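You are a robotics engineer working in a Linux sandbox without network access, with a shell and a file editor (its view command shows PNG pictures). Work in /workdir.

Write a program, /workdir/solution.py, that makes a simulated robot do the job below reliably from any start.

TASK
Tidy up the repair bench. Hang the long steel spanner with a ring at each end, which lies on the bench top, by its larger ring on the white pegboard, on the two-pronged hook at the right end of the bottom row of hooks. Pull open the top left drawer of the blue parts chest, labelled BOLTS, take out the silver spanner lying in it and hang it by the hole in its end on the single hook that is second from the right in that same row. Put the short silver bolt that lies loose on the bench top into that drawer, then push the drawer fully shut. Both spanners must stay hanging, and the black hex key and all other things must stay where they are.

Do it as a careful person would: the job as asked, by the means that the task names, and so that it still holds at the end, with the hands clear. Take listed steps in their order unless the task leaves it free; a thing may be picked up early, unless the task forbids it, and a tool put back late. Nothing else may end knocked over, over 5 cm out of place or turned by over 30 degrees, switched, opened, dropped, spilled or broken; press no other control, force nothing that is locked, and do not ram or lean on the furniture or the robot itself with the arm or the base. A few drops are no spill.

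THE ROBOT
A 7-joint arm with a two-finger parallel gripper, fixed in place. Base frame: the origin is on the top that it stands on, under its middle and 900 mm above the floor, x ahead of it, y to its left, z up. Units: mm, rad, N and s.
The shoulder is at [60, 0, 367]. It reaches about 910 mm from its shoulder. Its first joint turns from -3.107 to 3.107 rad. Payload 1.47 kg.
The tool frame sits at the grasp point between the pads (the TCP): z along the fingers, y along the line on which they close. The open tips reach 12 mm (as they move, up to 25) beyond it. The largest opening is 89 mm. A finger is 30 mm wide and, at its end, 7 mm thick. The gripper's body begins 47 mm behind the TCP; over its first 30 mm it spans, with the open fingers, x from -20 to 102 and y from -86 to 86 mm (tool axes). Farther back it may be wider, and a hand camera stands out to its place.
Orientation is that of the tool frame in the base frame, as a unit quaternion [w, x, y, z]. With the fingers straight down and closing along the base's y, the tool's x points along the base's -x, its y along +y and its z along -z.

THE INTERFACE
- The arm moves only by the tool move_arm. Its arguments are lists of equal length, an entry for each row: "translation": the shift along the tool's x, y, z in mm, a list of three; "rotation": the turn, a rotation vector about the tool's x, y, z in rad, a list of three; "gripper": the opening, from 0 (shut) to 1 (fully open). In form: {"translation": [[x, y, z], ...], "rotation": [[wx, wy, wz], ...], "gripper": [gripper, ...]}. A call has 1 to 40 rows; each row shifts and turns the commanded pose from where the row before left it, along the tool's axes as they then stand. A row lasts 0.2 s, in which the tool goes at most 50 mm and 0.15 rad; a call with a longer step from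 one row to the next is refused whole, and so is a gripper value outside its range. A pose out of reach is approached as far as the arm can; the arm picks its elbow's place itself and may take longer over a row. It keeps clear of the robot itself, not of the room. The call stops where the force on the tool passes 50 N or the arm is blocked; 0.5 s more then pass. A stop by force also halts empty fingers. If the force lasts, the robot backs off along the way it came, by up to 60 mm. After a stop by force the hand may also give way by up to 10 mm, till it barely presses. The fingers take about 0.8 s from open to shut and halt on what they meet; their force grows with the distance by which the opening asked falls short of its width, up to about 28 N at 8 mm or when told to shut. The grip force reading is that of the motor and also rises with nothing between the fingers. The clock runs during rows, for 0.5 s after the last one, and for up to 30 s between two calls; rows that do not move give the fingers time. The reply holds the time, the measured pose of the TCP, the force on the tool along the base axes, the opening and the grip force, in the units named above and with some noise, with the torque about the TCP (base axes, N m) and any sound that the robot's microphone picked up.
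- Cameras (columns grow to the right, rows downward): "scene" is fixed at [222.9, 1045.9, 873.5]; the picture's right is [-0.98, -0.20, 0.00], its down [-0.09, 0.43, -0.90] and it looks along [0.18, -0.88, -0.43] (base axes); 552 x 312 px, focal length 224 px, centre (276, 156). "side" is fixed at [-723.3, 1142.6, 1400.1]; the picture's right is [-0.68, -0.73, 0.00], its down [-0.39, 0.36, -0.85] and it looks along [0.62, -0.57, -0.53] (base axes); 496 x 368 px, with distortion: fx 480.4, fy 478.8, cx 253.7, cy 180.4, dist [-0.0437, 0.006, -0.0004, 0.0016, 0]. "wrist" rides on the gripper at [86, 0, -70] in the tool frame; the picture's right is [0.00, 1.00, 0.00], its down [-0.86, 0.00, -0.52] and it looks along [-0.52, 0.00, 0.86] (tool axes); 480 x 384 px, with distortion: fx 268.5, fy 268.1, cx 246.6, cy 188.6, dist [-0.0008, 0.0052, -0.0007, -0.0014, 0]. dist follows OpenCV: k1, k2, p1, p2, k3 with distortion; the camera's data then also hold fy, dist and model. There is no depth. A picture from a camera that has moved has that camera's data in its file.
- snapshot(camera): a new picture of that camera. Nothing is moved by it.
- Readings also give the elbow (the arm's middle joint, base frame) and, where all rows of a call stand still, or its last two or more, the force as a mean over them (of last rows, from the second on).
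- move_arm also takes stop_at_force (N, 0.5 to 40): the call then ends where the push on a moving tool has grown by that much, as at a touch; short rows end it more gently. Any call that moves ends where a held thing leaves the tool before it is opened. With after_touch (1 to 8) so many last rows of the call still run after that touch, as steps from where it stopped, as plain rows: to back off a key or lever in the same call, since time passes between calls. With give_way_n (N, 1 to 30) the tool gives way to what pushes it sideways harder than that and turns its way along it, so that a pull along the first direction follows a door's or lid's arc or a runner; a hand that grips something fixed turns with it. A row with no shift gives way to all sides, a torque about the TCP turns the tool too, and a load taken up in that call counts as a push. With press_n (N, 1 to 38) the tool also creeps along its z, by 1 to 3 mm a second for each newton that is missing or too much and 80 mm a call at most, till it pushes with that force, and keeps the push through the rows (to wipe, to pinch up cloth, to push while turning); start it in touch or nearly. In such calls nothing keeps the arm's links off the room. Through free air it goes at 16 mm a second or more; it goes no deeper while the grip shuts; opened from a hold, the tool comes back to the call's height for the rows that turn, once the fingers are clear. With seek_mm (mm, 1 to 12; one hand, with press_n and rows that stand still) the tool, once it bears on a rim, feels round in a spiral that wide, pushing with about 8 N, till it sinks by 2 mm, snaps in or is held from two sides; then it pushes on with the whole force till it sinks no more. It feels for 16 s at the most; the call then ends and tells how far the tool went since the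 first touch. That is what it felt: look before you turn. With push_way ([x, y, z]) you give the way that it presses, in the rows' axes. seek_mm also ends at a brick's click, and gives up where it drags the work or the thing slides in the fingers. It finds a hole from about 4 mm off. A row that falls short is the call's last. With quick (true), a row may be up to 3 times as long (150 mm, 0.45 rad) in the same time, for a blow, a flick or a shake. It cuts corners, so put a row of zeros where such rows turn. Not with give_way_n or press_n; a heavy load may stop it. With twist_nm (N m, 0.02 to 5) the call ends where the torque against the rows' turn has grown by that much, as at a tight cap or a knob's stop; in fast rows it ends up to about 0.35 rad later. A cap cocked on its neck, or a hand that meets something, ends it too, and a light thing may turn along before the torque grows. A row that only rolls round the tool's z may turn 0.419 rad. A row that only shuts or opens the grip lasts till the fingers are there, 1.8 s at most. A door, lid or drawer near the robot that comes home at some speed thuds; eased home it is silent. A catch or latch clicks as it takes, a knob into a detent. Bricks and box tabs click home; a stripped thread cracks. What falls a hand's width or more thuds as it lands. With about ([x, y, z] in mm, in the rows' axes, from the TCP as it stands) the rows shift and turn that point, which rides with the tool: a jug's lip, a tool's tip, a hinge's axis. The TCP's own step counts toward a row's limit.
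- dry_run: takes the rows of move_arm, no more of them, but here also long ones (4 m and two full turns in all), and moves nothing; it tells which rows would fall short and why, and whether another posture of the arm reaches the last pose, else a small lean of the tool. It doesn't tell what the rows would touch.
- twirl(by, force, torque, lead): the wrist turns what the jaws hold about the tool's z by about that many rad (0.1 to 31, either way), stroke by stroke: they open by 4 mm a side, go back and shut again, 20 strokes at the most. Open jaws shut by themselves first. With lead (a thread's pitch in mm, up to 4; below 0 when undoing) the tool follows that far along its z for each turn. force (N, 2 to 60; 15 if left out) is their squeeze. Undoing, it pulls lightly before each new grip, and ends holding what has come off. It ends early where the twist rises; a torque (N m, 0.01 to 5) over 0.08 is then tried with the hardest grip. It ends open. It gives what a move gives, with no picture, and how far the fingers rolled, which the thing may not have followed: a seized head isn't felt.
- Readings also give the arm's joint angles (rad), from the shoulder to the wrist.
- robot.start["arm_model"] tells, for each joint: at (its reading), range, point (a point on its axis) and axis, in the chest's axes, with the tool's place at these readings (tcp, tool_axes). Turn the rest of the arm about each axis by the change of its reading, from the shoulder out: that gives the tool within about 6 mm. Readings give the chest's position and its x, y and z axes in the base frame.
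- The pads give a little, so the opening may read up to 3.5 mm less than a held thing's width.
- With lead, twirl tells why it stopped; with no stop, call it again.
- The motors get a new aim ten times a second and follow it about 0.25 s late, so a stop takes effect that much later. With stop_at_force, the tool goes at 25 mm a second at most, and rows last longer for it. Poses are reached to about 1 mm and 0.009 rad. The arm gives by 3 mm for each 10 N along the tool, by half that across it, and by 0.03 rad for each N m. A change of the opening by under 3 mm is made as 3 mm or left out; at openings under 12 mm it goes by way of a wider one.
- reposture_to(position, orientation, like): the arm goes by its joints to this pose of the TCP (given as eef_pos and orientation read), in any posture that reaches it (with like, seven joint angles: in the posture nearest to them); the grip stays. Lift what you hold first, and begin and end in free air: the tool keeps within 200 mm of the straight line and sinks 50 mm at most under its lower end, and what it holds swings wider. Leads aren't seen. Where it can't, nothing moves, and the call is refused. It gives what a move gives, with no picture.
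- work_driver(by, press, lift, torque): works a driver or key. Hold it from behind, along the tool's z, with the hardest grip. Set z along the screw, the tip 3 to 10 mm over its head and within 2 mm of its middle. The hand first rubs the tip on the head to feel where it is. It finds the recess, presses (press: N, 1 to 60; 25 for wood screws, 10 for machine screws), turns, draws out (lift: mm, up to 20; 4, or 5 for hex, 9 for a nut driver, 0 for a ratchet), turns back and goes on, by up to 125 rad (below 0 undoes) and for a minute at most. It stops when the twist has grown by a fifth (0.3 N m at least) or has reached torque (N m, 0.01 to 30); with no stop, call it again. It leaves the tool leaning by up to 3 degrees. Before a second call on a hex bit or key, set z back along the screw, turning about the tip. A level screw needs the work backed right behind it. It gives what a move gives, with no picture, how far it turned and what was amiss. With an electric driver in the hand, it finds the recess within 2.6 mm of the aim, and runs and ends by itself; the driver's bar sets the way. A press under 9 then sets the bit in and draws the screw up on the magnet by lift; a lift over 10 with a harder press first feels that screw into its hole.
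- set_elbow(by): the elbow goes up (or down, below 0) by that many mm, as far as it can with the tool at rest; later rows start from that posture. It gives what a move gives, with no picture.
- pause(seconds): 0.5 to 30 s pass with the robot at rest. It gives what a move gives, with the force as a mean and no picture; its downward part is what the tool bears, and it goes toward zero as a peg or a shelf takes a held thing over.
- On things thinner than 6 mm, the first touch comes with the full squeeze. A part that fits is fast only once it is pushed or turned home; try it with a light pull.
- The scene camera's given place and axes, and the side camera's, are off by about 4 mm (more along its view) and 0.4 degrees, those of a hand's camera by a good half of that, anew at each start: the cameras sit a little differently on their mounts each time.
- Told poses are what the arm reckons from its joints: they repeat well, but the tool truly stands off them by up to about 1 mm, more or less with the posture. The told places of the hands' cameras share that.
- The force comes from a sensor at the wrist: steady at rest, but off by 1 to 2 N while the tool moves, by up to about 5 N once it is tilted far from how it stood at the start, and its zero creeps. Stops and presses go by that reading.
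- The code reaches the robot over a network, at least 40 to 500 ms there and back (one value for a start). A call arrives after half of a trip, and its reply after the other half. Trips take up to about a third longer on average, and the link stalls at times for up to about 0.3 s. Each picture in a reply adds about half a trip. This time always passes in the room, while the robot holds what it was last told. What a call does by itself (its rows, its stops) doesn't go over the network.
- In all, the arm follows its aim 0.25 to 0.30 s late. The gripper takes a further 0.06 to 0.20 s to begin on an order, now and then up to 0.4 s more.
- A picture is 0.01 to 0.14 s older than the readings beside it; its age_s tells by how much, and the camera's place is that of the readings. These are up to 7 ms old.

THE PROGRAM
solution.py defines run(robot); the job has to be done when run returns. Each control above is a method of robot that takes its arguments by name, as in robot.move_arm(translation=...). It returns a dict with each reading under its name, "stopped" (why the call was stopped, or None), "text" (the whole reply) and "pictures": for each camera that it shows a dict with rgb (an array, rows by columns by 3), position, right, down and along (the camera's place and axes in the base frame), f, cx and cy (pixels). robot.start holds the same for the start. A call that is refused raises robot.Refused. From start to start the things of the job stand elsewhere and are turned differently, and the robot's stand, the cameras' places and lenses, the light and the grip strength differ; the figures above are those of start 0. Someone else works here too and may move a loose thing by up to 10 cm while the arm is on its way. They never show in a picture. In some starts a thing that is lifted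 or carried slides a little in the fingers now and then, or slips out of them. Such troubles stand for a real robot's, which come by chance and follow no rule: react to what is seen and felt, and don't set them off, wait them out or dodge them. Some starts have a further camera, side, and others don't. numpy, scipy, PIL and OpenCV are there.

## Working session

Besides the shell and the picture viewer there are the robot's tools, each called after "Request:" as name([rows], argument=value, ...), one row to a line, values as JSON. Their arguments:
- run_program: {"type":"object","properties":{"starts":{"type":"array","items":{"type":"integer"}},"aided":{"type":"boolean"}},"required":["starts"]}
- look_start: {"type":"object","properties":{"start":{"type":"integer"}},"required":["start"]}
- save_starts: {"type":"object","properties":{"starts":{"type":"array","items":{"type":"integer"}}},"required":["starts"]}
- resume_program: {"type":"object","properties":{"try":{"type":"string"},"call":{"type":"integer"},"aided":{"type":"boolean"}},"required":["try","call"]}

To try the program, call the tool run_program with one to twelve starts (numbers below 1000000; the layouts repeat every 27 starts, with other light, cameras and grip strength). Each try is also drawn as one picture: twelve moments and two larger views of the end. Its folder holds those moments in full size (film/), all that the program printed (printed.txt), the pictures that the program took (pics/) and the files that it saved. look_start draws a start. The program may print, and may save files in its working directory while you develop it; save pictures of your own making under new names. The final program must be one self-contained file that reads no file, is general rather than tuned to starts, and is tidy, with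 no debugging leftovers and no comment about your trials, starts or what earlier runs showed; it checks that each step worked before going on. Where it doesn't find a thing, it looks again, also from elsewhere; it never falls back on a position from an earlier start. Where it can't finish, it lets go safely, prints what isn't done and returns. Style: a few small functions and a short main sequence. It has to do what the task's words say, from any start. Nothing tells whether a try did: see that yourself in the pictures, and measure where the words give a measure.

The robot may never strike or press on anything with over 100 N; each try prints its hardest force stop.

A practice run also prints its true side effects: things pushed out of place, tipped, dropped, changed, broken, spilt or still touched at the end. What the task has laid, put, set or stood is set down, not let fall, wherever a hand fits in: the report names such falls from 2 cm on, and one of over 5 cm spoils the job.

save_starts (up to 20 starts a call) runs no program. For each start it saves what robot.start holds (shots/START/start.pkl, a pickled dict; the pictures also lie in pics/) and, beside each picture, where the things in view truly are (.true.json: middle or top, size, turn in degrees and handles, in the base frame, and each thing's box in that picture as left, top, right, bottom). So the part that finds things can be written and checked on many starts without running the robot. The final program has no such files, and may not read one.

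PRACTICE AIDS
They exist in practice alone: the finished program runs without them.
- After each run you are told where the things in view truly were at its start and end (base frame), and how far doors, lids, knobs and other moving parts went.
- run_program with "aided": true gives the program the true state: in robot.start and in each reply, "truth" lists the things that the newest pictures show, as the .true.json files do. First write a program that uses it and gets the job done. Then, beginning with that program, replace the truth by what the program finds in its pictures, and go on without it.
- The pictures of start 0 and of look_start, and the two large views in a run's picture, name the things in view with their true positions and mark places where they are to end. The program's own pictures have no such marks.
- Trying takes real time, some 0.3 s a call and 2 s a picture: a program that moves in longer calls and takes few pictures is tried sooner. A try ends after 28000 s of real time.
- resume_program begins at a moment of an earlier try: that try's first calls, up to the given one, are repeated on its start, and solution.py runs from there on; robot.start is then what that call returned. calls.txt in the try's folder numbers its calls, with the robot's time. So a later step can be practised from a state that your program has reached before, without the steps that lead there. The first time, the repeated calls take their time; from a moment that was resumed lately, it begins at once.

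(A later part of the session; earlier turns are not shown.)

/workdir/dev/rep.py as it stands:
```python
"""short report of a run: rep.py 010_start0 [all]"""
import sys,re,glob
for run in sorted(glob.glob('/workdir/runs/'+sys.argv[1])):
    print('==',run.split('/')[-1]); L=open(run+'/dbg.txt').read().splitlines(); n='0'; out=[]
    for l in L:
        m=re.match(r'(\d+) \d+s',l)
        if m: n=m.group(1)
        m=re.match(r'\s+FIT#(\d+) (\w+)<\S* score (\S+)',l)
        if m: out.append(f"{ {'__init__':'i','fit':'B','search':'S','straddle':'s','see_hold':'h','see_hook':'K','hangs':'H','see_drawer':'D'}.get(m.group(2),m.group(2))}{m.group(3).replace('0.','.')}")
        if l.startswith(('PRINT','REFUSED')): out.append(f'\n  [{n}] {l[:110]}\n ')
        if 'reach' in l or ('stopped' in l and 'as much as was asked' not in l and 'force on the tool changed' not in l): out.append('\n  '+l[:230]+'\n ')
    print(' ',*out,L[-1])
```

Request:
run_program(starts=[0,1,4,9,11,12,20,21], aided=true)

```text
start 0: the program ran to its end; ended at 423 s after 142 calls; force stops 0; side effects: none; picture: runs/013_start0/film.png
truly, at the start (base frame, mm): 19 mm ring spanner middle [339.0, 298.0, 3.0], turned -135.0 degrees; bottom right pegboard hook top [532.0, 8.0, 723.0], turned -135.0 degrees; bolts drawer middle [442.0, 4.0, 297.0], slid to 0.0 (shut 0.0, open 120.0); bottom third pegboard hook top [717.0, 182.0, 723.0], turned -135.0 degrees; axle bolt middle [369.0, 429.0, 9.0], turned 95.0 degrees; inner tube box middle [657.0, 121.0, 588.0], turned -135.0 degrees; 13 mm ring spanner middle [537.0, 3.0, 854.0], turned -135.0 degrees; nuts drawer middle [304.0, -134.0, 297.0], slid to 0.0 (shut 0.0, open 120.0); caps drawer middle [442.0, 4.0, 207.0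], slid to 0.0 (shut 0.0, open 120.0); 15 mm ring spanner middle [663.0, 129.0, 848.0], turned -135.0 degrees; brake pads box middle [742.0, 206.0, 558.0], turned -135.0 degrees; links drawer middle [304.0, -134.0, 207.0], slid to 0.0 (shut 0.0, open 120.0)
truly, at the end (base frame, mm): 19 mm ring spanner middle [526.0, 0.0, 634.0], turned 44.0 degrees; bottom right pegboard hook top [532.0, 8.0, 723.0], turned -135.0 degrees; bolts drawer middle [442.0, 4.0, 297.0], slid to 0.0 (shut 0.0, open 120.0); spanner middle [703.0, 196.0, 642.0], turned 138.0 degrees; bottom third pegboard hook top [717.0, 182.0, 723.0], turned -135.0 degrees; axle bolt middle [428.0, 16.0, 289.0], turned 105.0 degrees; caps drawer middle [442.0, 4.0, 207.0], slid to 0.0 (shut 0.0, open 120.0); nuts drawer middle [304.0, -134.0, 297.0], slid to 0.0 (shut 0.0, open 120.0); links drawer middle [304.0, -134.0, 207.0], slid to 0.0 (shut 0.0, open 120.0); spokes drawer middle [442.0, 4.0, 117.0], slid to 0.0 (shut 0.0, open 120.0); pads drawer middle [304.0, -134.0, 117.0], slid to 0.0 (shut 0.0, open 120.0); stem spacer middle [421.0, 25.0, 16.0], turned -27.0 degrees; spacers drawer middle [442.0, 4.0, 28.0], slid to 0.0 (shut 0.0, open 120.0); stem spacer middle [456.0, 60.0, 16.0], turned -60.0 degrees; stem spacer middle [385.0, -11.0, 16.0], turned -30.0 degrees; inner tube box middle [657.0, 121.0, 588.0], turned -135.0 degrees
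truly, parts that move: bolts drawer slides from 0 (shut) to 120 (open) mm: 0 at the start, 0 to 120 on the way, 0 at the end; nuts drawer slides from 0 (shut) to 120 (open) mm: 0 at the start, 0 to 0 on the way, 0 at the end; caps drawer slides from 0 (shut) to 120 (open) mm: 0 at the start, 0 to 0 on the way, 0 at the end; links drawer slides from 0 (shut) to 120 (open) mm: 0 at the start, 0 to 0 on the way, 0 at the end; spokes drawer slides from 0 (shut) to 120 (open) mm: 0 at the start, 0 to 0 on the way, 0 at the end; spacers drawer slides from 0 (shut) to 120 (open) mm: 0 at the start, 0 to 0 on the way, 0 at the end; pads drawer slides from 0 (shut) to 120 (open) mm: 0 at the start, 0 to 0 on the way, 0 at the end; bearings drawer slides from 0 (shut) to 120 (open) mm: 0 at the start, 0 to 0 on the way, 0 at the end
The bench is tidy.

start 1: the program ran to its end; ended at 459 s after 165 calls; force stops 0; side effects: none; picture: runs/013_start1/film.png
truly, at the start (base frame, mm): 19 mm ring spanner middle [300.0, 79.0, 3.0], turned 0.0 degrees; bottom right pegboard hook top [368.0, 421.0, 723.0], turned 0.0 degrees; bolts drawer middle [435.0, 360.0, 297.0], slid to 0.0 (shut 0.0, open 120.0); spanner middle [436.0, 335.0, 284.0], turned 0.0 degrees; bottom third pegboard hook top [114.0, 428.0, 723.0], turned 0.0 degrees; axle bolt middle [257.0, 264.0, 9.0], turned -26.0 degrees; inner tube box middle [200.0, 429.0, 588.0], turned 0.0 degrees
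truly, at the end (base frame, mm): 19 mm ring spanner middle [358.0, 419.0, 634.0], turned 180.0 degrees; bottom right pegboard hook top [368.0, 421.0, 723.0], turned 0.0 degrees; bolts drawer middle [435.0, 360.0, 297.0], slid to 0.0 (shut 0.0, open 120.0); spanner middle [115.0, 406.0, 642.0], turned -74.0 degrees; bottom third pegboard hook top [114.0, 428.0, 723.0], turned 0.0 degrees; axle bolt middle [435.0, 352.0, 289.0], turned 91.0 degrees; caps drawer middle [435.0, 360.0, 207.0], slid to 0.0 (shut 0.0, open 120.0); nuts drawer middle [630.0, 360.0, 297.0], slid to 0.0 (shut 0.0, open 120.0); links drawer middle [630.0, 360.0, 207.0], slid to 0.0 (shut 0.0, open 120.0); spokes drawer middle [435.0, 360.0, 117.0], slid to 0.0 (shut 0.0, open 120.0); pads drawer middle [630.0, 360.0, 117.0], slid to 0.0 (shut 0.0, open 120.0); stem spacer middle [435.0, 330.0, 16.0], turned 108.0 degrees; spacers drawer middle [435.0, 360.0, 28.0], slid to 0.0 (shut 0.0, open 120.0); stem spacer middle [385.0, 330.0, 16.0], turned 75.0 degrees; stem spacer middle [485.0, 330.0, 16.0], turned 105.0 degrees; inner tube box middle [200.0, 429.0, 588.0], turned 0.0 degrees
truly, parts that move: bolts drawer slides from 0 (shut) to 120 (open) mm: 0 at the start, 0 to 120 on the way, 0 at the end; caps drawer slides from 0 (shut) to 120 (open) mm: 0 at the start, 0 to 0 on the way, 0 at the end; spokes drawer slides from 0 (shut) to 120 (open) mm: 0 at the start, 0 to 0 on the way, 0 at the end; spacers drawer slides from 0 (shut) to 120 (open) mm: 0 at the start, 0 to 0 on the way, 0 at the end; links drawer slides from 0 (shut) to 120 (open) mm: 0 at the start, 0 to 0 on the way, 0 at the end; nuts drawer slides from 0 (shut) to 120 (open) mm: 0 at the start, 0 to 0 on the way, 0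 at the end; pads drawer slides from 0 (shut) to 120 (open) mm: 0 at the start, 0 to 0 on the way, 0 at the end; bearings drawer slides from 0 (shut) to 120 (open) mm: 0 at the start, 0 to 0 on the way, 0 at the end
Trouble: the ring spanner slipped out of the fingers
The bench is tidy.

start 4: the program ran to its end; ended at 320 s after 122 calls; force stops 0; side effects: none; picture: runs/013_start4/film.png
truly, at the start (base frame, mm): 19 mm ring spanner middle [268.0, -156.0, 3.0], turned -45.0 degrees; bottom right pegboard hook top [558.0, 37.0, 723.0], turned -45.0 degrees; bolts drawer middle [562.0, -53.0, 297.0], slid to 0.0 (shut 0.0, open 120.0); bottom third pegboard hook top [383.0, 222.0, 723.0], turned -45.0 degrees; axle bolt middle [149.0, -173.0, 9.0], turned 177.0 degrees; inner tube box middle [445.0, 162.0, 588.0], turned -45.0 degrees; brake pads box middle [360.0, 247.0, 558.0], turned -45.0 degrees; 13 mm ring spanner middle [563.0, 42.0, 854.0], turned -45.0 degrees; 15 mm ring spanner middle [437.0, 168.0, 848.0], turned -45.0 degrees; caps drawer middle [562.0, -53.0, 207.0], slid to 0.0 (shut 0.0, open 120.0); nuts drawer middle [700.0, -191.0, 297.0], slid to 0.0 (shut 0.0, open 120.0)
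truly, at the end (base frame, mm): 19 mm ring spanner middle [552.0, 45.0, 634.0], turned 134.0 degrees; bottom right pegboard hook top [558.0, 37.0, 723.0], turned -45.0 degrees; bolts drawer middle [562.0, -53.0, 297.0], slid to -0.0 (shut 0.0, open 120.0); spanner middle [369.0, 206.0, 642.0], turned -114.0 degrees; bottom third pegboard hook top [383.0, 222.0, 723.0], turned -45.0 degrees; axle bolt middle [548.0, -66.0, 289.0], turned 136.0 degrees; caps drawer middle [562.0, -53.0, 207.0], slid to 0.0 (shut 0.0, open 120.0); nuts drawer middle [700.0, -191.0, 297.0], slid to 0.0 (shut 0.0, open 120.0); links drawer middle [700.0, -191.0, 207.0], slid to 0.0 (shut 0.0, open 120.0); spokes drawer middle [562.0, -53.0, 117.0], slid to 0.0 (shut 0.0, open 120.0); pads drawer middle [700.0, -191.0, 117.0], slid to 0.0 (shut 0.0, open 120.0); stem spacer middle [541.0, -74.0, 16.0], turned 63.0 degrees; inner tube box middle [445.0, 162.0, 588.0], turned -45.0 degrees; spacers drawer middle [562.0, -53.0, 28.0], slid to 0.0 (shut 0.0, open 120.0); stem spacer middle [506.0, -39.0, 16.0], turned 30.0 degrees; stem spacer middle [576.0, -110.0, 16.0], turned 60.0 degrees
truly, parts that move: bolts drawer slides from 0 (shut) to 120 (open) mm: 0 at the start, 0 to 120 on the way, -0 at the end; caps drawer slides from 0 (shut) to 120 (open) mm: 0 at the start, 0 to 0 on the way, 0 at the end; nuts drawer slides from 0 (shut) to 120 (open) mm: 0 at the start, 0 to 0 on the way, 0 at the end; spokes drawer slides from 0 (shut) to 120 (open) mm: 0 at the start, 0 to 0 on the way, 0 at the end; spacers drawer slides from 0 (shut) to 120 (open) mm: 0 at the start, 0 to 0 on the way, 0 at the end; links drawer slides from 0 (shut) to 120 (open) mm: 0 at the start, 0 to 0 on the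 way, 0 at the end; pads drawer slides from 0 (shut) to 120 (open) mm: 0 at the start, 0 to 0 on the way, 0 at the end; bearings drawer slides from 0 (shut) to 120 (open) mm: 0 at the start, 0 to 0 on the way, 0 at the end
The bench is tidy.

start 9: the program ran to its end; ended at 454 s after 171 calls; force stops 0; side effects: none; picture: runs/013_start9/film.png
truly, at the start (base frame, mm): 19 mm ring spanner middle [79.0, -300.0, 3.0], turned -90.0 degrees; bottom right pegboard hook top [421.0, -368.0, 723.0], turned -90.0 degrees; bolts drawer middle [360.0, -435.0, 297.0], slid to 0.0 (shut 0.0, open 120.0); bottom third pegboard hook top [428.0, -114.0, 723.0], turned -90.0 degrees; axle bolt middle [230.0, -197.0, 9.0], turned -70.0 degrees; 10 mm ring spanner middle [428.0, 114.0, 662.0], turned -90.0 degrees; brake pads box middle [429.0, -80.0, 558.0], turned -90.0 degrees; patches box middle [429.0, 200.0, 541.0], turned -90.0 degrees; inner tube box middle [429.0, -200.0, 588.0], turned -90.0 degrees; 17 mm ring spanner middle [421.0, 190.0, 842.0], turned -90.0 degrees; 15 mm ring spanner middle [428.0, -191.0, 848.0], turned -90.0 degrees
truly, at the end (base frame, mm): 19 mm ring spanner middle [421.0, -357.0, 633.0], turned 86.0 degrees; bottom right pegboard hook top [421.0, -368.0, 723.0], turned -90.0 degrees; bolts drawer middle [360.0, -435.0, 297.0], slid to 0.0 (shut 0.0, open 120.0); spanner middle [407.0, -114.0, 642.0], turned 179.0 degrees; bottom third pegboard hook top [428.0, -114.0, 723.0], turned -90.0 degrees; axle bolt middle [342.0, -434.0, 289.0], turned -151.0 degrees; caps drawer middle [360.0, -435.0, 207.0], slid to 0.0 (shut 0.0, open 120.0); nuts drawer middle [360.0, -630.0, 297.0], slid to 0.0 (shut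 0.0, open 120.0); links drawer middle [360.0, -630.0, 207.0], slid to 0.0 (shut 0.0, open 120.0); spokes drawer middle [360.0, -435.0, 117.0], slid to 0.0 (shut 0.0, open 120.0); pads drawer middle [360.0, -630.0, 117.0], slid to 0.0 (shut 0.0, open 120.0); stem spacer middle [330.0, -435.0, 16.0], turned 18.0 degrees; spacers drawer middle [360.0, -435.0, 28.0], slid to 0.0 (shut 0.0, open 120.0); stem spacer middle [330.0, -385.0, 16.0], turned -15.0 degrees; stem spacer middle [330.0, -485.0, 16.0], turned 15.0 degrees; inner tube box middle [429.0, -200.0, 588.0], turned -90.0 degrees
truly, parts that move: bolts drawer slides from 0 (shut) to 120 (open) mm: 0 at the start, 0 to 120 on the way, 0 at the end; caps drawer slides from 0 (shut) to 120 (open) mm: 0 at the start, 0 to 0 on the way, 0 at the end; spokes drawer slides from 0 (shut) to 120 (open) mm: 0 at the start, 0 to 0 on the way, 0 at the end; nuts drawer slides from 0 (shut) to 120 (open) mm: 0 at the start, 0 to 0 on the way, 0 at the end; spacers drawer slides from 0 (shut) to 120 (open) mm: 0 at the start, 0 to 0 on the way, 0 at the end; links drawer slides from 0 (shut) to 120 (open) mm: 0 at the start, 0 to 0 on the way, 0 at the end; pads drawer slides from 0 (shut) to 120 (open) mm: 0 at the start, 0 to 0 on the way, 0 at the end; bearings drawer slides from 0 (shut) to 120 (open) mm: 0 at the start, 0 to 0 on the way, 0 at the end
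Trouble: the silver spanner caught on the hook
The bench is tidy.

start 11: the program ran to its end; ended at 426 s after 170 calls; force stops 0; side effects: none; picture: runs/013_start11/film.png
truly, at the start (base frame, mm): 19 mm ring spanner middle [79.0, -300.0, 3.0], turned -90.0 degrees; bottom right pegboard hook top [421.0, -368.0, 723.0], turned -90.0 degrees; bolts drawer middle [360.0, -435.0, 297.0], slid to 0.0 (shut 0.0, open 120.0); spanner middle [335.0, -436.0, 284.0], turned -90.0 degrees; bottom third pegboard hook top [428.0, -114.0, 723.0], turned -90.0 degrees; axle bolt middle [6.0, -216.0, 9.0], turned 71.0 degrees; bolts drawer top [340.0, -435.0, 278.0], turned -90.0 degrees; brake pads box middle [429.0, -80.0, 558.0], turned -90.0 degrees; 10 mm ring spanner middle [428.0, 114.0, 662.0], turned -90.0 degrees; patches box middle [429.0, 200.0, 541.0], turned -90.0 degrees; inner tube box middle [429.0, -200.0, 588.0], turned -90.0 degrees; 17 mm ring spanner middle [421.0, 190.0, 842.0], turned -90.0 degrees; 15 mm ring spanner middle [428.0, -191.0, 848.0], turned -90.0 degrees
truly, at the end (base frame, mm): 19 mm ring spanner middle [419.0, -358.0, 634.0], turned -92.0 degrees; bottom right pegboard hook top [421.0, -368.0, 723.0], turned -90.0 degrees; bolts drawer middle [360.0, -435.0, 297.0], slid to 0.0 (shut 0.0, open 120.0); spanner middle [426.0, -114.0, 641.0], turned -179.0 degrees; bottom third pegboard hook top [428.0, -114.0, 723.0], turned -90.0 degrees; axle bolt middle [344.0, -435.0, 289.0], turned -3.0 degrees; bolts drawer top [340.0, -435.0, 278.0], turned -90.0 degrees; caps drawer middle [360.0, -435.0, 207.0], slid to 0.0 (shut 0.0, open 120.0); nuts drawer middle [360.0, -630.0, 297.0], slid to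 0.0 (shut 0.0, open 120.0); links drawer middle [360.0, -630.0, 207.0], slid to 0.0 (shut 0.0, open 120.0); spokes drawer middle [360.0, -435.0, 117.0], slid to -0.0 (shut 0.0, open 120.0); pads drawer middle [360.0, -630.0, 117.0], slid to 0.0 (shut 0.0, open 120.0); stem spacer middle [330.0, -435.0, 16.0], turned 18.0 degrees; spacers drawer middle [360.0, -435.0, 28.0], slid to 0.0 (shut 0.0, open 120.0); stem spacer middle [330.0, -385.0, 16.0], turned -15.0 degrees; stem spacer middle [330.0, -485.0, 16.0], turned 15.0 degrees
truly, parts that move: bolts drawer slides from 0 (shut) to 120 (open) mm: 0 at the start, 0 to 120 on the way, 0 at the end; caps drawer slides from 0 (shut) to 120 (open) mm: 0 at the start, 0 to 0 on the way, 0 at the end; spokes drawer slides from 0 (shut) to 120 (open) mm: 0 at the start, 0 to 0 on the way, -0 at the end; nuts drawer slides from 0 (shut) to 120 (open) mm: 0 at the start, 0 to 0 on the way, 0 at the end; spacers drawer slides from 0 (shut) to 120 (open) mm: 0 at the start, 0 to 0 on the way, 0 at the end; links drawer slides from 0 (shut) to 120 (open) mm: 0 at the start, 0 to 0 on the way, 0 at the end; pads drawer slides from 0 (shut) to 120 (open) mm: 0 at the start, 0 to 0 on the way, 0 at the end; bearings drawer slides from 0 (shut) to 120 (open) mm: 0 at the start, 0 to 0 on the way, 0 at the end
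Trouble: the ring spanner slipped out of the fingers
Trouble: the silver spanner slipped out of the fingers
The bench is tidy.

start 12: the program ran to its end; ended at 389 s after 148 calls; force stops 0; side effects: none; picture: runs/013_start12/film.png
truly, at the start (base frame, mm): 19 mm ring spanner middle [268.0, -156.0, 3.0], turned -45.0 degrees; bottom right pegboard hook top [558.0, 37.0, 723.0], turned -45.0 degrees; bolts drawer middle [562.0, -53.0, 297.0], slid to 0.0 (shut 0.0, open 120.0); bottom third pegboard hook top [383.0, 222.0, 723.0], turned -45.0 degrees; axle bolt middle [318.0, 40.0, 9.0], turned -101.0 degrees; inner tube box middle [445.0, 162.0, 588.0], turned -45.0 degrees; brake pads box middle [360.0, 247.0, 558.0], turned -45.0 degrees; 15 mm ring spanner middle [437.0, 168.0, 848.0], turned -45.0 degrees; 13 mm ring spanner middle [563.0, 42.0, 854.0], turned -45.0 degrees; 10 mm ring spanner middle [222.0, 383.0, 662.0], turned -45.0 degrees
truly, at the end (base frame, mm): 19 mm ring spanner middle [549.0, 44.0, 633.0], turned 136.0 degrees; bottom right pegboard hook top [558.0, 37.0, 723.0], turned -45.0 degrees; bolts drawer middle [562.0, -53.0, 297.0], slid to -0.0 (shut 0.0, open 120.0); spanner middle [372.0, 208.0, 641.0], turned -112.0 degrees; bottom third pegboard hook top [383.0, 222.0, 723.0], turned -45.0 degrees; axle bolt middle [598.0, -99.0, 289.0], turned -117.0 degrees; caps drawer middle [562.0, -53.0, 207.0], slid to 0.0 (shut 0.0, open 120.0); nuts drawer middle [700.0, -191.0, 297.0], slid to 0.0 (shut 0.0, open 120.0); links drawer middle [700.0, -191.0, 207.0], slid to 0.0 (shut 0.0, open 120.0); spokes drawer middle [562.0, -53.0, 117.0], slid to 0.0 (shut 0.0, open 120.0); pads drawer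 middle [700.0, -191.0, 117.0], slid to 0.0 (shut 0.0, open 120.0); stem spacer middle [541.0, -74.0, 16.0], turned 63.0 degrees; spacers drawer middle [562.0, -53.0, 28.0], slid to 0.0 (shut 0.0, open 120.0); stem spacer middle [506.0, -39.0, 16.0], turned 30.0 degrees; stem spacer middle [576.0, -110.0, 16.0], turned 60.0 degrees; inner tube box middle [445.0, 162.0, 588.0], turned -45.0 degrees
truly, parts that move: bolts drawer slides from 0 (shut) to 120 (open) mm: 0 at the start, 0 to 120 on the way, -0 at the end; caps drawer slides from 0 (shut) to 120 (open) mm: 0 at the start, 0 to 0 on the way, 0 at the end; spokes drawer slides from 0 (shut) to 120 (open) mm: 0 at the start, 0 to 0 on the way, 0 at the end; nuts drawer slides from 0 (shut) to 120 (open) mm: 0 at the start, 0 to 0 on the way, 0 at the end; spacers drawer slides from 0 (shut) to 120 (open) mm: 0 at the start, 0 to 0 on the way, 0 at the end; pads drawer slides from 0 (shut) to 120 (open) mm: 0 at the start, 0 to 0 on the way, 0 at the end; bearings drawer slides from 0 (shut) to 120 (open) mm: 0 at the start, 0 to 0 on the way, 0 at the end; links drawer slides from 0 (shut) to 120 (open) mm: 0 at the start, 0 to 0 on the way, 0 at the end
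The bench is tidy.

start 20: the program ran to its end; ended at 311 s after 111 calls; force stops 0; side effects: none; picture: runs/013_start20/film.png
truly, at the start (base frame, mm): 19 mm ring spanner middle [450.0, -29.0, 3.0], turned 180.0 degrees; bottom right pegboard hook top [382.0, -371.0, 723.0], turned -180.0 degrees; bolts drawer middle [315.0, -310.0, 297.0], slid to 0.0 (shut 0.0, open 120.0); spanner middle [336.0, -314.0, 284.0], turned -122.0 degrees; bottom third pegboard hook top [636.0, -378.0, 723.0], turned -180.0 degrees; axle bolt middle [592.0, 0.0, 9.0], turned 122.0 degrees; bolts drawer top [315.0, -290.0, 278.0], turned -180.0 degrees
truly, at the end (base frame, mm): 19 mm ring spanner middle [575.0, -188.0, 3.0], turned -54.0 degrees; bottom right pegboard hook top [382.0, -371.0, 723.0], turned -180.0 degrees; bolts drawer middle [315.0, -310.0, 297.0], slid to 0.0 (shut 0.0, open 120.0); bottom third pegboard hook top [636.0, -378.0, 723.0], turned -180.0 degrees; axle bolt middle [592.0, 0.0, 9.0], turned 122.0 degrees; hex key middle [622.0, -131.0, 3.0], turned -160.0 degrees; patches box middle [662.0, -327.0, 13.0], turned 168.0 degrees; brake pads box middle [758.0, -327.0, 30.0], turned -171.0 degrees; stem spacer middle [365.0, -280.0, 16.0], turned -105.0 degrees; spokes drawer middle [315.0, -310.0, 117.0], slid to 0.0 (shut 0.0, open 120.0); caps drawer middle [315.0, -310.0, 207.0], slid to 0.0 (shut 0.0, open 120.0); patches box middle [862.0, -327.0, 13.0], turned -176.0 degrees; stem spacer middle [315.0, -280.0, 16.0], turned -72.0 degrees; spacers drawer middle [315.0, -310.0, 28.0], slid to 0.0 (shut 0.0, open 120.0); inner tube box middle [960.0, -332.0, 60.0], turned 177.0 degrees; cross screwdriver middle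 [270.0, 70.0, 15.0], turned -170.0 degrees
truly, parts that move: bolts drawer slides from 0 (shut) to 120 (open) mm: 0 at the start, 0 to 0 on the way, 0 at the end; caps drawer slides from 0 (shut) to 120 (open) mm: 0 at the start, 0 to 0 on the way, 0 at the end; spokes drawer slides from 0 (shut) to 120 (open) mm: 0 at the start, 0 to 0 on the way, 0 at the end; spacers drawer slides from 0 (shut) to 120 (open) mm: 0 at the start, 0 to 0 on the way, 0 at the end; pads drawer slides from 0 (shut) to 120 (open) mm: 0 at the start, 0 to 0 on the way, 0 at the end; links drawer slides from 0 (shut) to 120 (open) mm: 0 at the start, 0 to 0 on the way, 0 at the end; bearings drawer slides from 0 (shut) to 120 (open) mm: 0 at the start, 0 to 0 on the way, 0 at the end
Trouble: the ring spanner slipped out of the fingers
Trouble: a finger landed on something beside the ring spanner
Trouble: a finger landed on something beside the ring spanner
Trouble: a finger landed on something beside the ring spanner
Trouble: a finger landed on something beside the ring spanner
Trouble: a finger landed on something beside the ring spanner
Trouble: a finger landed on something beside the ring spanner
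Trouble: a finger landed on something beside the ring spanner
Trouble: a finger landed on something beside the ring spanner
Not done: hang the ring spanner; open the drawer; hang the silver spanner; put the bolt into the drawer; shut the drawer

start 21: the program ran to its end; ended at 489 s after 167 calls; force stops 0; side effects: loose bolt tipped; hex key was pushed out of place; ring spanner was dropped, not set down; picture: runs/013_start21/film.png
truly, at the start (base frame, mm): 19 mm ring spanner middle [268.0, -156.0, 3.0], turned -45.0 degrees; bottom right pegboard hook top [558.0, 37.0, 723.0], turned -45.0 degrees; bolts drawer middle [562.0, -53.0, 297.0], slid to 0.0 (shut 0.0, open 120.0); bottom third pegboard hook top [383.0, 222.0, 723.0], turned -45.0 degrees; axle bolt middle [222.0, -93.0, 9.0], turned -21.0 degrees; inner tube box middle [445.0, 162.0, 588.0], turned -45.0 degrees; brake pads box middle [360.0, 247.0, 558.0], turned -45.0 degrees; 13 mm ring spanner middle [563.0, 42.0, 854.0], turned -45.0 degrees; 15 mm ring spanner middle [437.0, 168.0, 848.0], turned -45.0 degrees; caps drawer middle [562.0, -53.0, 207.0], slid to 0.0 (shut 0.0, open 120.0); nuts drawer middle [700.0, -191.0, 297.0], slid to 0.0 (shut 0.0, open 120.0)
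truly, at the end (base frame, mm): 19 mm ring spanner middle [552.0, 45.0, 633.0], turned -47.0 degrees; bottom right pegboard hook top [558.0, 37.0, 723.0], turned -45.0 degrees; bolts drawer middle [562.0, -53.0, 297.0], slid to 0.0 (shut 0.0, open 120.0); spanner middle [370.0, 207.0, 642.0], turned -117.0 degrees; bottom third pegboard hook top [383.0, 222.0, 723.0], turned -45.0 degrees; axle bolt middle [538.0, -72.0, 286.0], turned 20.0 degrees; caps drawer middle [562.0, -53.0, 207.0], slid to 0.0 (shut 0.0, open 120.0); nuts drawer middle [700.0, -191.0, 297.0], slid to 0.0 (shut 0.0, open 120.0); links drawer middle [700.0, -191.0, 207.0], slid to 0.0 (shut 0.0, open 120.0); spokes drawer middle [562.0, -53.0, 117.0], slid to 0.0 (shut 0.0, open 120.0); pads drawer middle [700.0, -191.0, 117.0], slid to 0.0 (shut 0.0, open 120.0); stem spacer middle [541.0, -74.0, 16.0], turned 63.0 degrees; spacers drawer middle [562.0, -53.0, 28.0], slid to 0.0 (shut 0.0, open 120.0); stem spacer middle [506.0, -39.0, 16.0], turned 30.0 degrees; inner tube box middle [445.0, 162.0, 588.0], turned -45.0 degrees; stem spacer middle [576.0, -110.0, 16.0], turned 60.0 degrees
truly, parts that move: bolts drawer slides from 0 (shut) to 120 (open) mm: 0 at the start, 0 to 120 on the way, 0 at the end; caps drawer slides from 0 (shut) to 120 (open) mm: 0 at the start, 0 to 0 on the way, 0 at the end; nuts drawer slides from 0 (shut) to 120 (open) mm: 0 at the start, 0 to 0 on the way, 0 at the end; spokes drawer slides from 0 (shut) to 120 (open) mm: 0 at the start, 0 to 0 on the way, 0 at the end; spacers drawer slides from 0 (shut) to 120 (open) mm: 0 at the start, 0 to 0 on the way, 0 at the end; links drawer slides from 0 (shut) to 120 (open) mm: 0 at the start, 0 to 0 on the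 way, 0 at the end; pads drawer slides from 0 (shut) to 120 (open) mm: 0 at the start, 0 to 0 on the way, 0 at the end; bearings drawer slides from 0 (shut) to 120 (open) mm: 0 at the start, 0 to 0 on the way, 0 at the end
Trouble: the ring spanner slipped out of the fingers
Trouble: the ring spanner does not show on its hook
The bench is tidy.
```

```bash
cd /workdir; python dev/rep.py '013_*' | tr -s '\n ' ' ' | sed 's/ h\.[0-9]*//g; s/==/\n==/g; s/stopped in row/row/g; s/the commanded pose is now t//g' | cut -c1-900; grep -v "CAND\|follow<" runs/013_start20/dbg.txt | sed -n '8,50p' | cut -c1-170
```

```text
== 013_start0 i1.48 B.46 B.37 S.63 S.62 s.65 s.67 s.05 S.64 S.63 s.66 s.62 s.67 h1.05 h1.05 K.56 K.55 H1.01 D.80 D.59 D.55 S.83 S.47 s.75 s.43 S.97 S.53 s.96 s.57 s.85 K.69 K.57 H.56 S.76 S.57 s.81 s.56 s.63 S.65 S.39 D.56 D.79 D.61 [141] PRINT The bench is tidy. cpu 63.625519843 
== 013_start1 i1.47 B.58 B.47 S.71 S.67 s.68 s.64 s.69 [25] PRINT Trouble: the ring spanner slipped out of the fingers S.72 S.68 s.72 s.71 s.75 h1.10 h1.10 h1.10 h1.11 K.53 K.50 H.91 D.78 D.47 D.45 S.83 S.49 s.68 s.45 S.94 S.61 s.93 s.54 s.82 K.67 K.52 H.55 S.69 S.60 s.83 s.67 s.89 S.58 S.50 D.44 D.77 D.45 [164] PRINT The bench is tidy. cpu 74.980518897 
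== 013_start11 i1.58 B.52 B.43 S.66 S.65 s.71 s.67 s.73 22 66s move<go 14 [151. -25.6 573.4] F [ 0.2 0.4 -0.4] op 0.0 22.5 row 6: the held thing left the tool;  heard: thud, thud [22] PRINT Trouble: the ring spanner slipped out of the fingers S.42 S.41 S.67 S.67 s.75 s.74 s.65 h1.03 h1.08 h1.05 h1.05 h1.18 h1.19 h1.19 h1.19 K.69 K.60 H.93 D.79 D.51 D.39 S.84 S.51 s.74 s.45 S.99 S.63 s.94 s.56 s.88 K.73 K.66 119 314s move<lower_onto_hook 40 [-217.2 71.2 692. ] F [ 0.2 0.7 -1. ] op 0.0 22.4 row 33: the held thing left the tool; the commanded pose is now [119] PRINT Trouble: the silver spanner slipped out of the fingers H.63 S.78 S.53 s.48 s.33 S.80 S.54 s.50 s.37 s.40 S.57 S.44 D.30 D.31 D.72 D.30 [169] PRINT The bench is tidy. cpu 78.952881036 
== 013_start12 i1.50 B.35 B.30 S.68 S.67 s.73 s.67 s.71 h1.04 h1.03 h1.05 h1.05 K.58 K.56 H1.08 D.77 D.52 D.47 S.76 S.49 s.80 s.51 S.85 S.52 s.77 s.47 S1.06 S.57 s1.00 s.62 s.77 K.71 K.58 H.52 S.77 S.61 s.84 s.56 s.68 S.78 S.54 D.46 D.75 D.52 [147] PRINT The bench is tidy. cpu 69.388807242 
== 013_start20 i1.33 B.36 B.30 S.63 S.62 s.63 s.63 s.66 [20] PRINT Trouble: the ring spanner slipped out of the fingers S.60 S.57 s.70 s.64 s.72 [33] PRINT Trouble: a finger landed on something beside the ring spanner S.60 S.57 s.68 s.63 s.71 [44] PRINT Trouble: a finger landed on something beside the ring spanner S.58 S.57 s.67 s.62 s.72 [55] PRINT Trouble: a finger landed on something beside the ring spanner S.61 S.59 s.71 s.66 s.72 [66] PRINT Trouble: a finger landed on something beside the ring spanner S.60 S.58 s.70 s.64 s.72 [77] PRINT Trouble: a finger landed on something beside the ring spanner S.58 S.56 s.70 s.63 s.72 [88] PRINT Trouble: a finger landed on something beside the ring spanner S.60 S.56 s.71 s.66 s.71 [99] PRINT Trouble: a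 finger landed on something beside the ring spanner S.58 S.57 s.70 s.65 s.74 [110] PRINT Trouble: a finger landed on something beside the ring spa
== 013_start21 i1.36 B.53 B.44 S.66 S.63 s.70 s.68 s.70 h1.03 h1.02 h1.02 h1.02 h1.14 h1.14 h1.14 h1.14 K.54 K.51 31 90s move<lower_onto_hook 40 [ 23.9 44.6 727.7] F [-0.6 0.1 -0.7] op 0.0 18.3 row 3: the held thing left the tool;  heard: thud [31] PRINT Trouble: the ring spanner slipped out of the fingers H.12 H.13 H.11 [37] PRINT Trouble: the ring spanner does not show on its hook S.66 S.66 s.68 s.70 S.65 S.64 s.69 s.70 S.68 S.66 s.75 s.69 s.74 h1.08 h1.07 K.63 K.54 H.93 D.79 D.47 D.38 S.99 S.60 s.95 s.64 s.80 K.71 K.49 H.59 S1.07 S.69 s.89 s.62 s.58 S.63 S.50 D.45 D.77 D.41 [166] PRINT The bench is tidy. cpu 88.184371268 
== 013_start4 i1.42 B.58 B.47 S.67 S.63 s.70 s.69 s.73 h1.06 h1.06 h1.01 h1.00 h1.15 h1.15 h1.01 h1.08 K.60 K.55 H1.02 D.76 D.44 D.38 S.97 S.63 s1.01 s.64 s.93 h1.00 h1.00 K.70 K.49 H.70 S.58 S.48 s.80 s.56 s.79 S.87 S.59 D.35 D.74 D.46 [121] PRINT The bench is tidy. cpu 47.120373707 
== 013_start9 i1.52 B.46 B.38 S.65 S.60 s.72 s.68 s.74 h1.00 h1.01 K.62 K.55 H.93 D.75 D.53 D.49 S.92 S.66 s.90 s.66 S.87 S.50 s.87 s.52 S.92 S.59 s.92 s.56 s.92 K.72 K.65 [106] PRINT Trouble: the silver spanner caught on the hook K.71 K.64 H.57 S.70 S.55 s.73 s.43 s.61 S.70 S.46 D.41 D.76 D.50 [170] PRINT The bench is tidy. cpu 83.904733701 
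     truth 19 mm ring spanner [ -35.  -202.4    3. ] 360 90
     truth axle bolt [-177.1 -231.     9. ] 302 0
   FIT#3 search<pick_up score 0.63 at [ -34.4 -279.5    3. ] yaw -90.4 d [-4.   3.2  0. ] [0.  0.  0.9]
   FIT#4 search<pick_up score 0.62 at [ -34.1 -119.4    3. ] yaw 89.9 d [ 5.2 -0.1  0. ] [0.  0.  1.1]
     truth 19 mm ring spanner [ -35.  -202.4    3. ] 360 90
     truth axle bolt [-177.1 -231.     9. ] 302 0
   FIT#5 straddle<pick_up score 0.63 at [ -35.5 -282.2    3. ] yaw -90.2 d [ 2.7 -1.   0. ] [0.  0.  0.1]
   FIT#6 straddle<pick_up score 0.63 at [ -35.3 -123.4    3. ] yaw 89.7 d [-2.8  1.8  0. ] [0.  0.  0.1]
9 28s grip<straddle 1 [ -34.2 -217.4  155.2] F [-0.3  0.   0.1] op 32.3 0.1  
10 33s move<go 8 [ -34.8 -220.7   60.9] F [ 0.2 -0.2  0.3] op 32.3 0.1  
     truth 19 mm ring spanner [ -35.  -202.4    3. ] 360 90
     truth axle bolt [-177.1 -231.     9. ] 302 0
   FIT#7 straddle<pick_up score 0.66 at [ -35.7 -281.7    3. ] yaw -90.2 d [-0.6 -0.3  0. ] [0.  0.  0.1]
12 36s move<touch 3 [ -36.1 -218.7   32.5] F [ 0.2 -0.1 -0.1] op 32.3 0.0  
13 38s move<touch 17 [ -36.2 -219.6   25.5] F [-0.1 -0.1  0.2] op 32.3 0.1  stopped in row 9: the force on the tool changed by as much as was asked; th
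14 39s move<straddle 2 [ -36.1 -219.5   26.5] F [ 0.1 -0.  -0.1] op 32.3 0.0  
15 41s grip<pick_up 1 [ -36.1 -219.5   26.4] F [-0.  -0.1 -0.2] op 12.0 28.1  
16 47s move<go 10 [ -34.7 -219.7  155.7] F [-0.2 -0.3 -1.1] op 12.0 27.5  
PRINT Trouble: the ring spanner slipped out of the fingers
21 60s move<follow 6 [-112.7 -184.9  383.6] F [ 0.2 -0.   0.2] op 0.0 22.5  
22 62s grip<look_at 1 [-112.8 -184.6  384. ] F [0.3 0.2 0.3] op 88.8 0.0  
     truth 19 mm ring spanner [-159.6  -43.     3. ] 126 90
     truth axle bolt [-177.1 -231.     9. ] 302 0
   FIT#8 search<pick_up score 0.60 at [-225.5  -90.5    3. ] yaw -144.1 d [ 2.  -0.7  0. ] [ 0.   0.  -1.1]
   FIT#9 search<pick_up score 0.57 at [-96.1   3.8   3. ] yaw 36.0 d [-0.9 -1.9  0. ] [ 0.  0. -1.]
24 70s move<follow 6 [-121.4 -181.8  327.9] F [ 0.1 -0.3 -0.1] op 88.8 0.0  
     truth 19 mm ring spanner [-159.6  -43.     3. ] 126 90
     truth axle bolt [-177.1 -231.     9. ] 302 0
   FIT#10 straddle<pick_up score 0.70 at [-223.4  -89.6    3. ] yaw -143.8 d [-2.3  0.5  0. ] [0.  0.  0.3]
   FIT#11 straddle<pick_up score 0.64 at [-93.3   6.    3. ] yaw 36.2 d [4.7 0.6 0. ] [0.  0.  0.3]
29 78s grip<straddle 1 [-188.3  -63.1  155.1] F [ 0.1 -0.2 -0.2] op 32.3 0.1  
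30 82s move<go 9 [-186.1  -63.    60.9] F [-0.3  0.   0.4] op 32.3 0.1  
     truth 19 mm ring spanner [-159.6  -43.     3. ] 126 90
     truth axle bolt [-177.1 -231.     9. ] 302 0
   FIT#12 straddle<pick_up score 0.72 at [-223.2  -89.9    3. ] yaw -143.8 d [0.1 0.3 0. ] [0. 0. 0.]
32 85s move<touch 3 [-186.4  -63.    32.7] F [-0.3  0.1 -0.1] op 32.3 0.1  
33 87s move<touch 18 [-186.6  -62.4   30.9] F [-0.2 -0.3  0.2] op 32.3 0.3  stopped in row 6: the force on the tool changed by as much as was asked; th
PRINT Trouble: a finger landed on something beside the ring spanner
34 93s move<go 10 [-185.9  -63.8  155.5] F [-0.1 -0.6 -0.2] op 32.3 0.0  
35 96s move<follow 11 [-112.4 -116.6  384.2] F [-0.1 -0.2  0.3] op 32.3 0.0  
36 98s grip<look_at 1 [-112.7 -116.7  384. ] F [-0.7 -0.2  0.2] op 88.4 0.2  
     truth 19 mm ring spanner [-159.6  -43.     3. ] 126 90
     truth axle bolt [-177.1 -231.     9. ] 302 0
```

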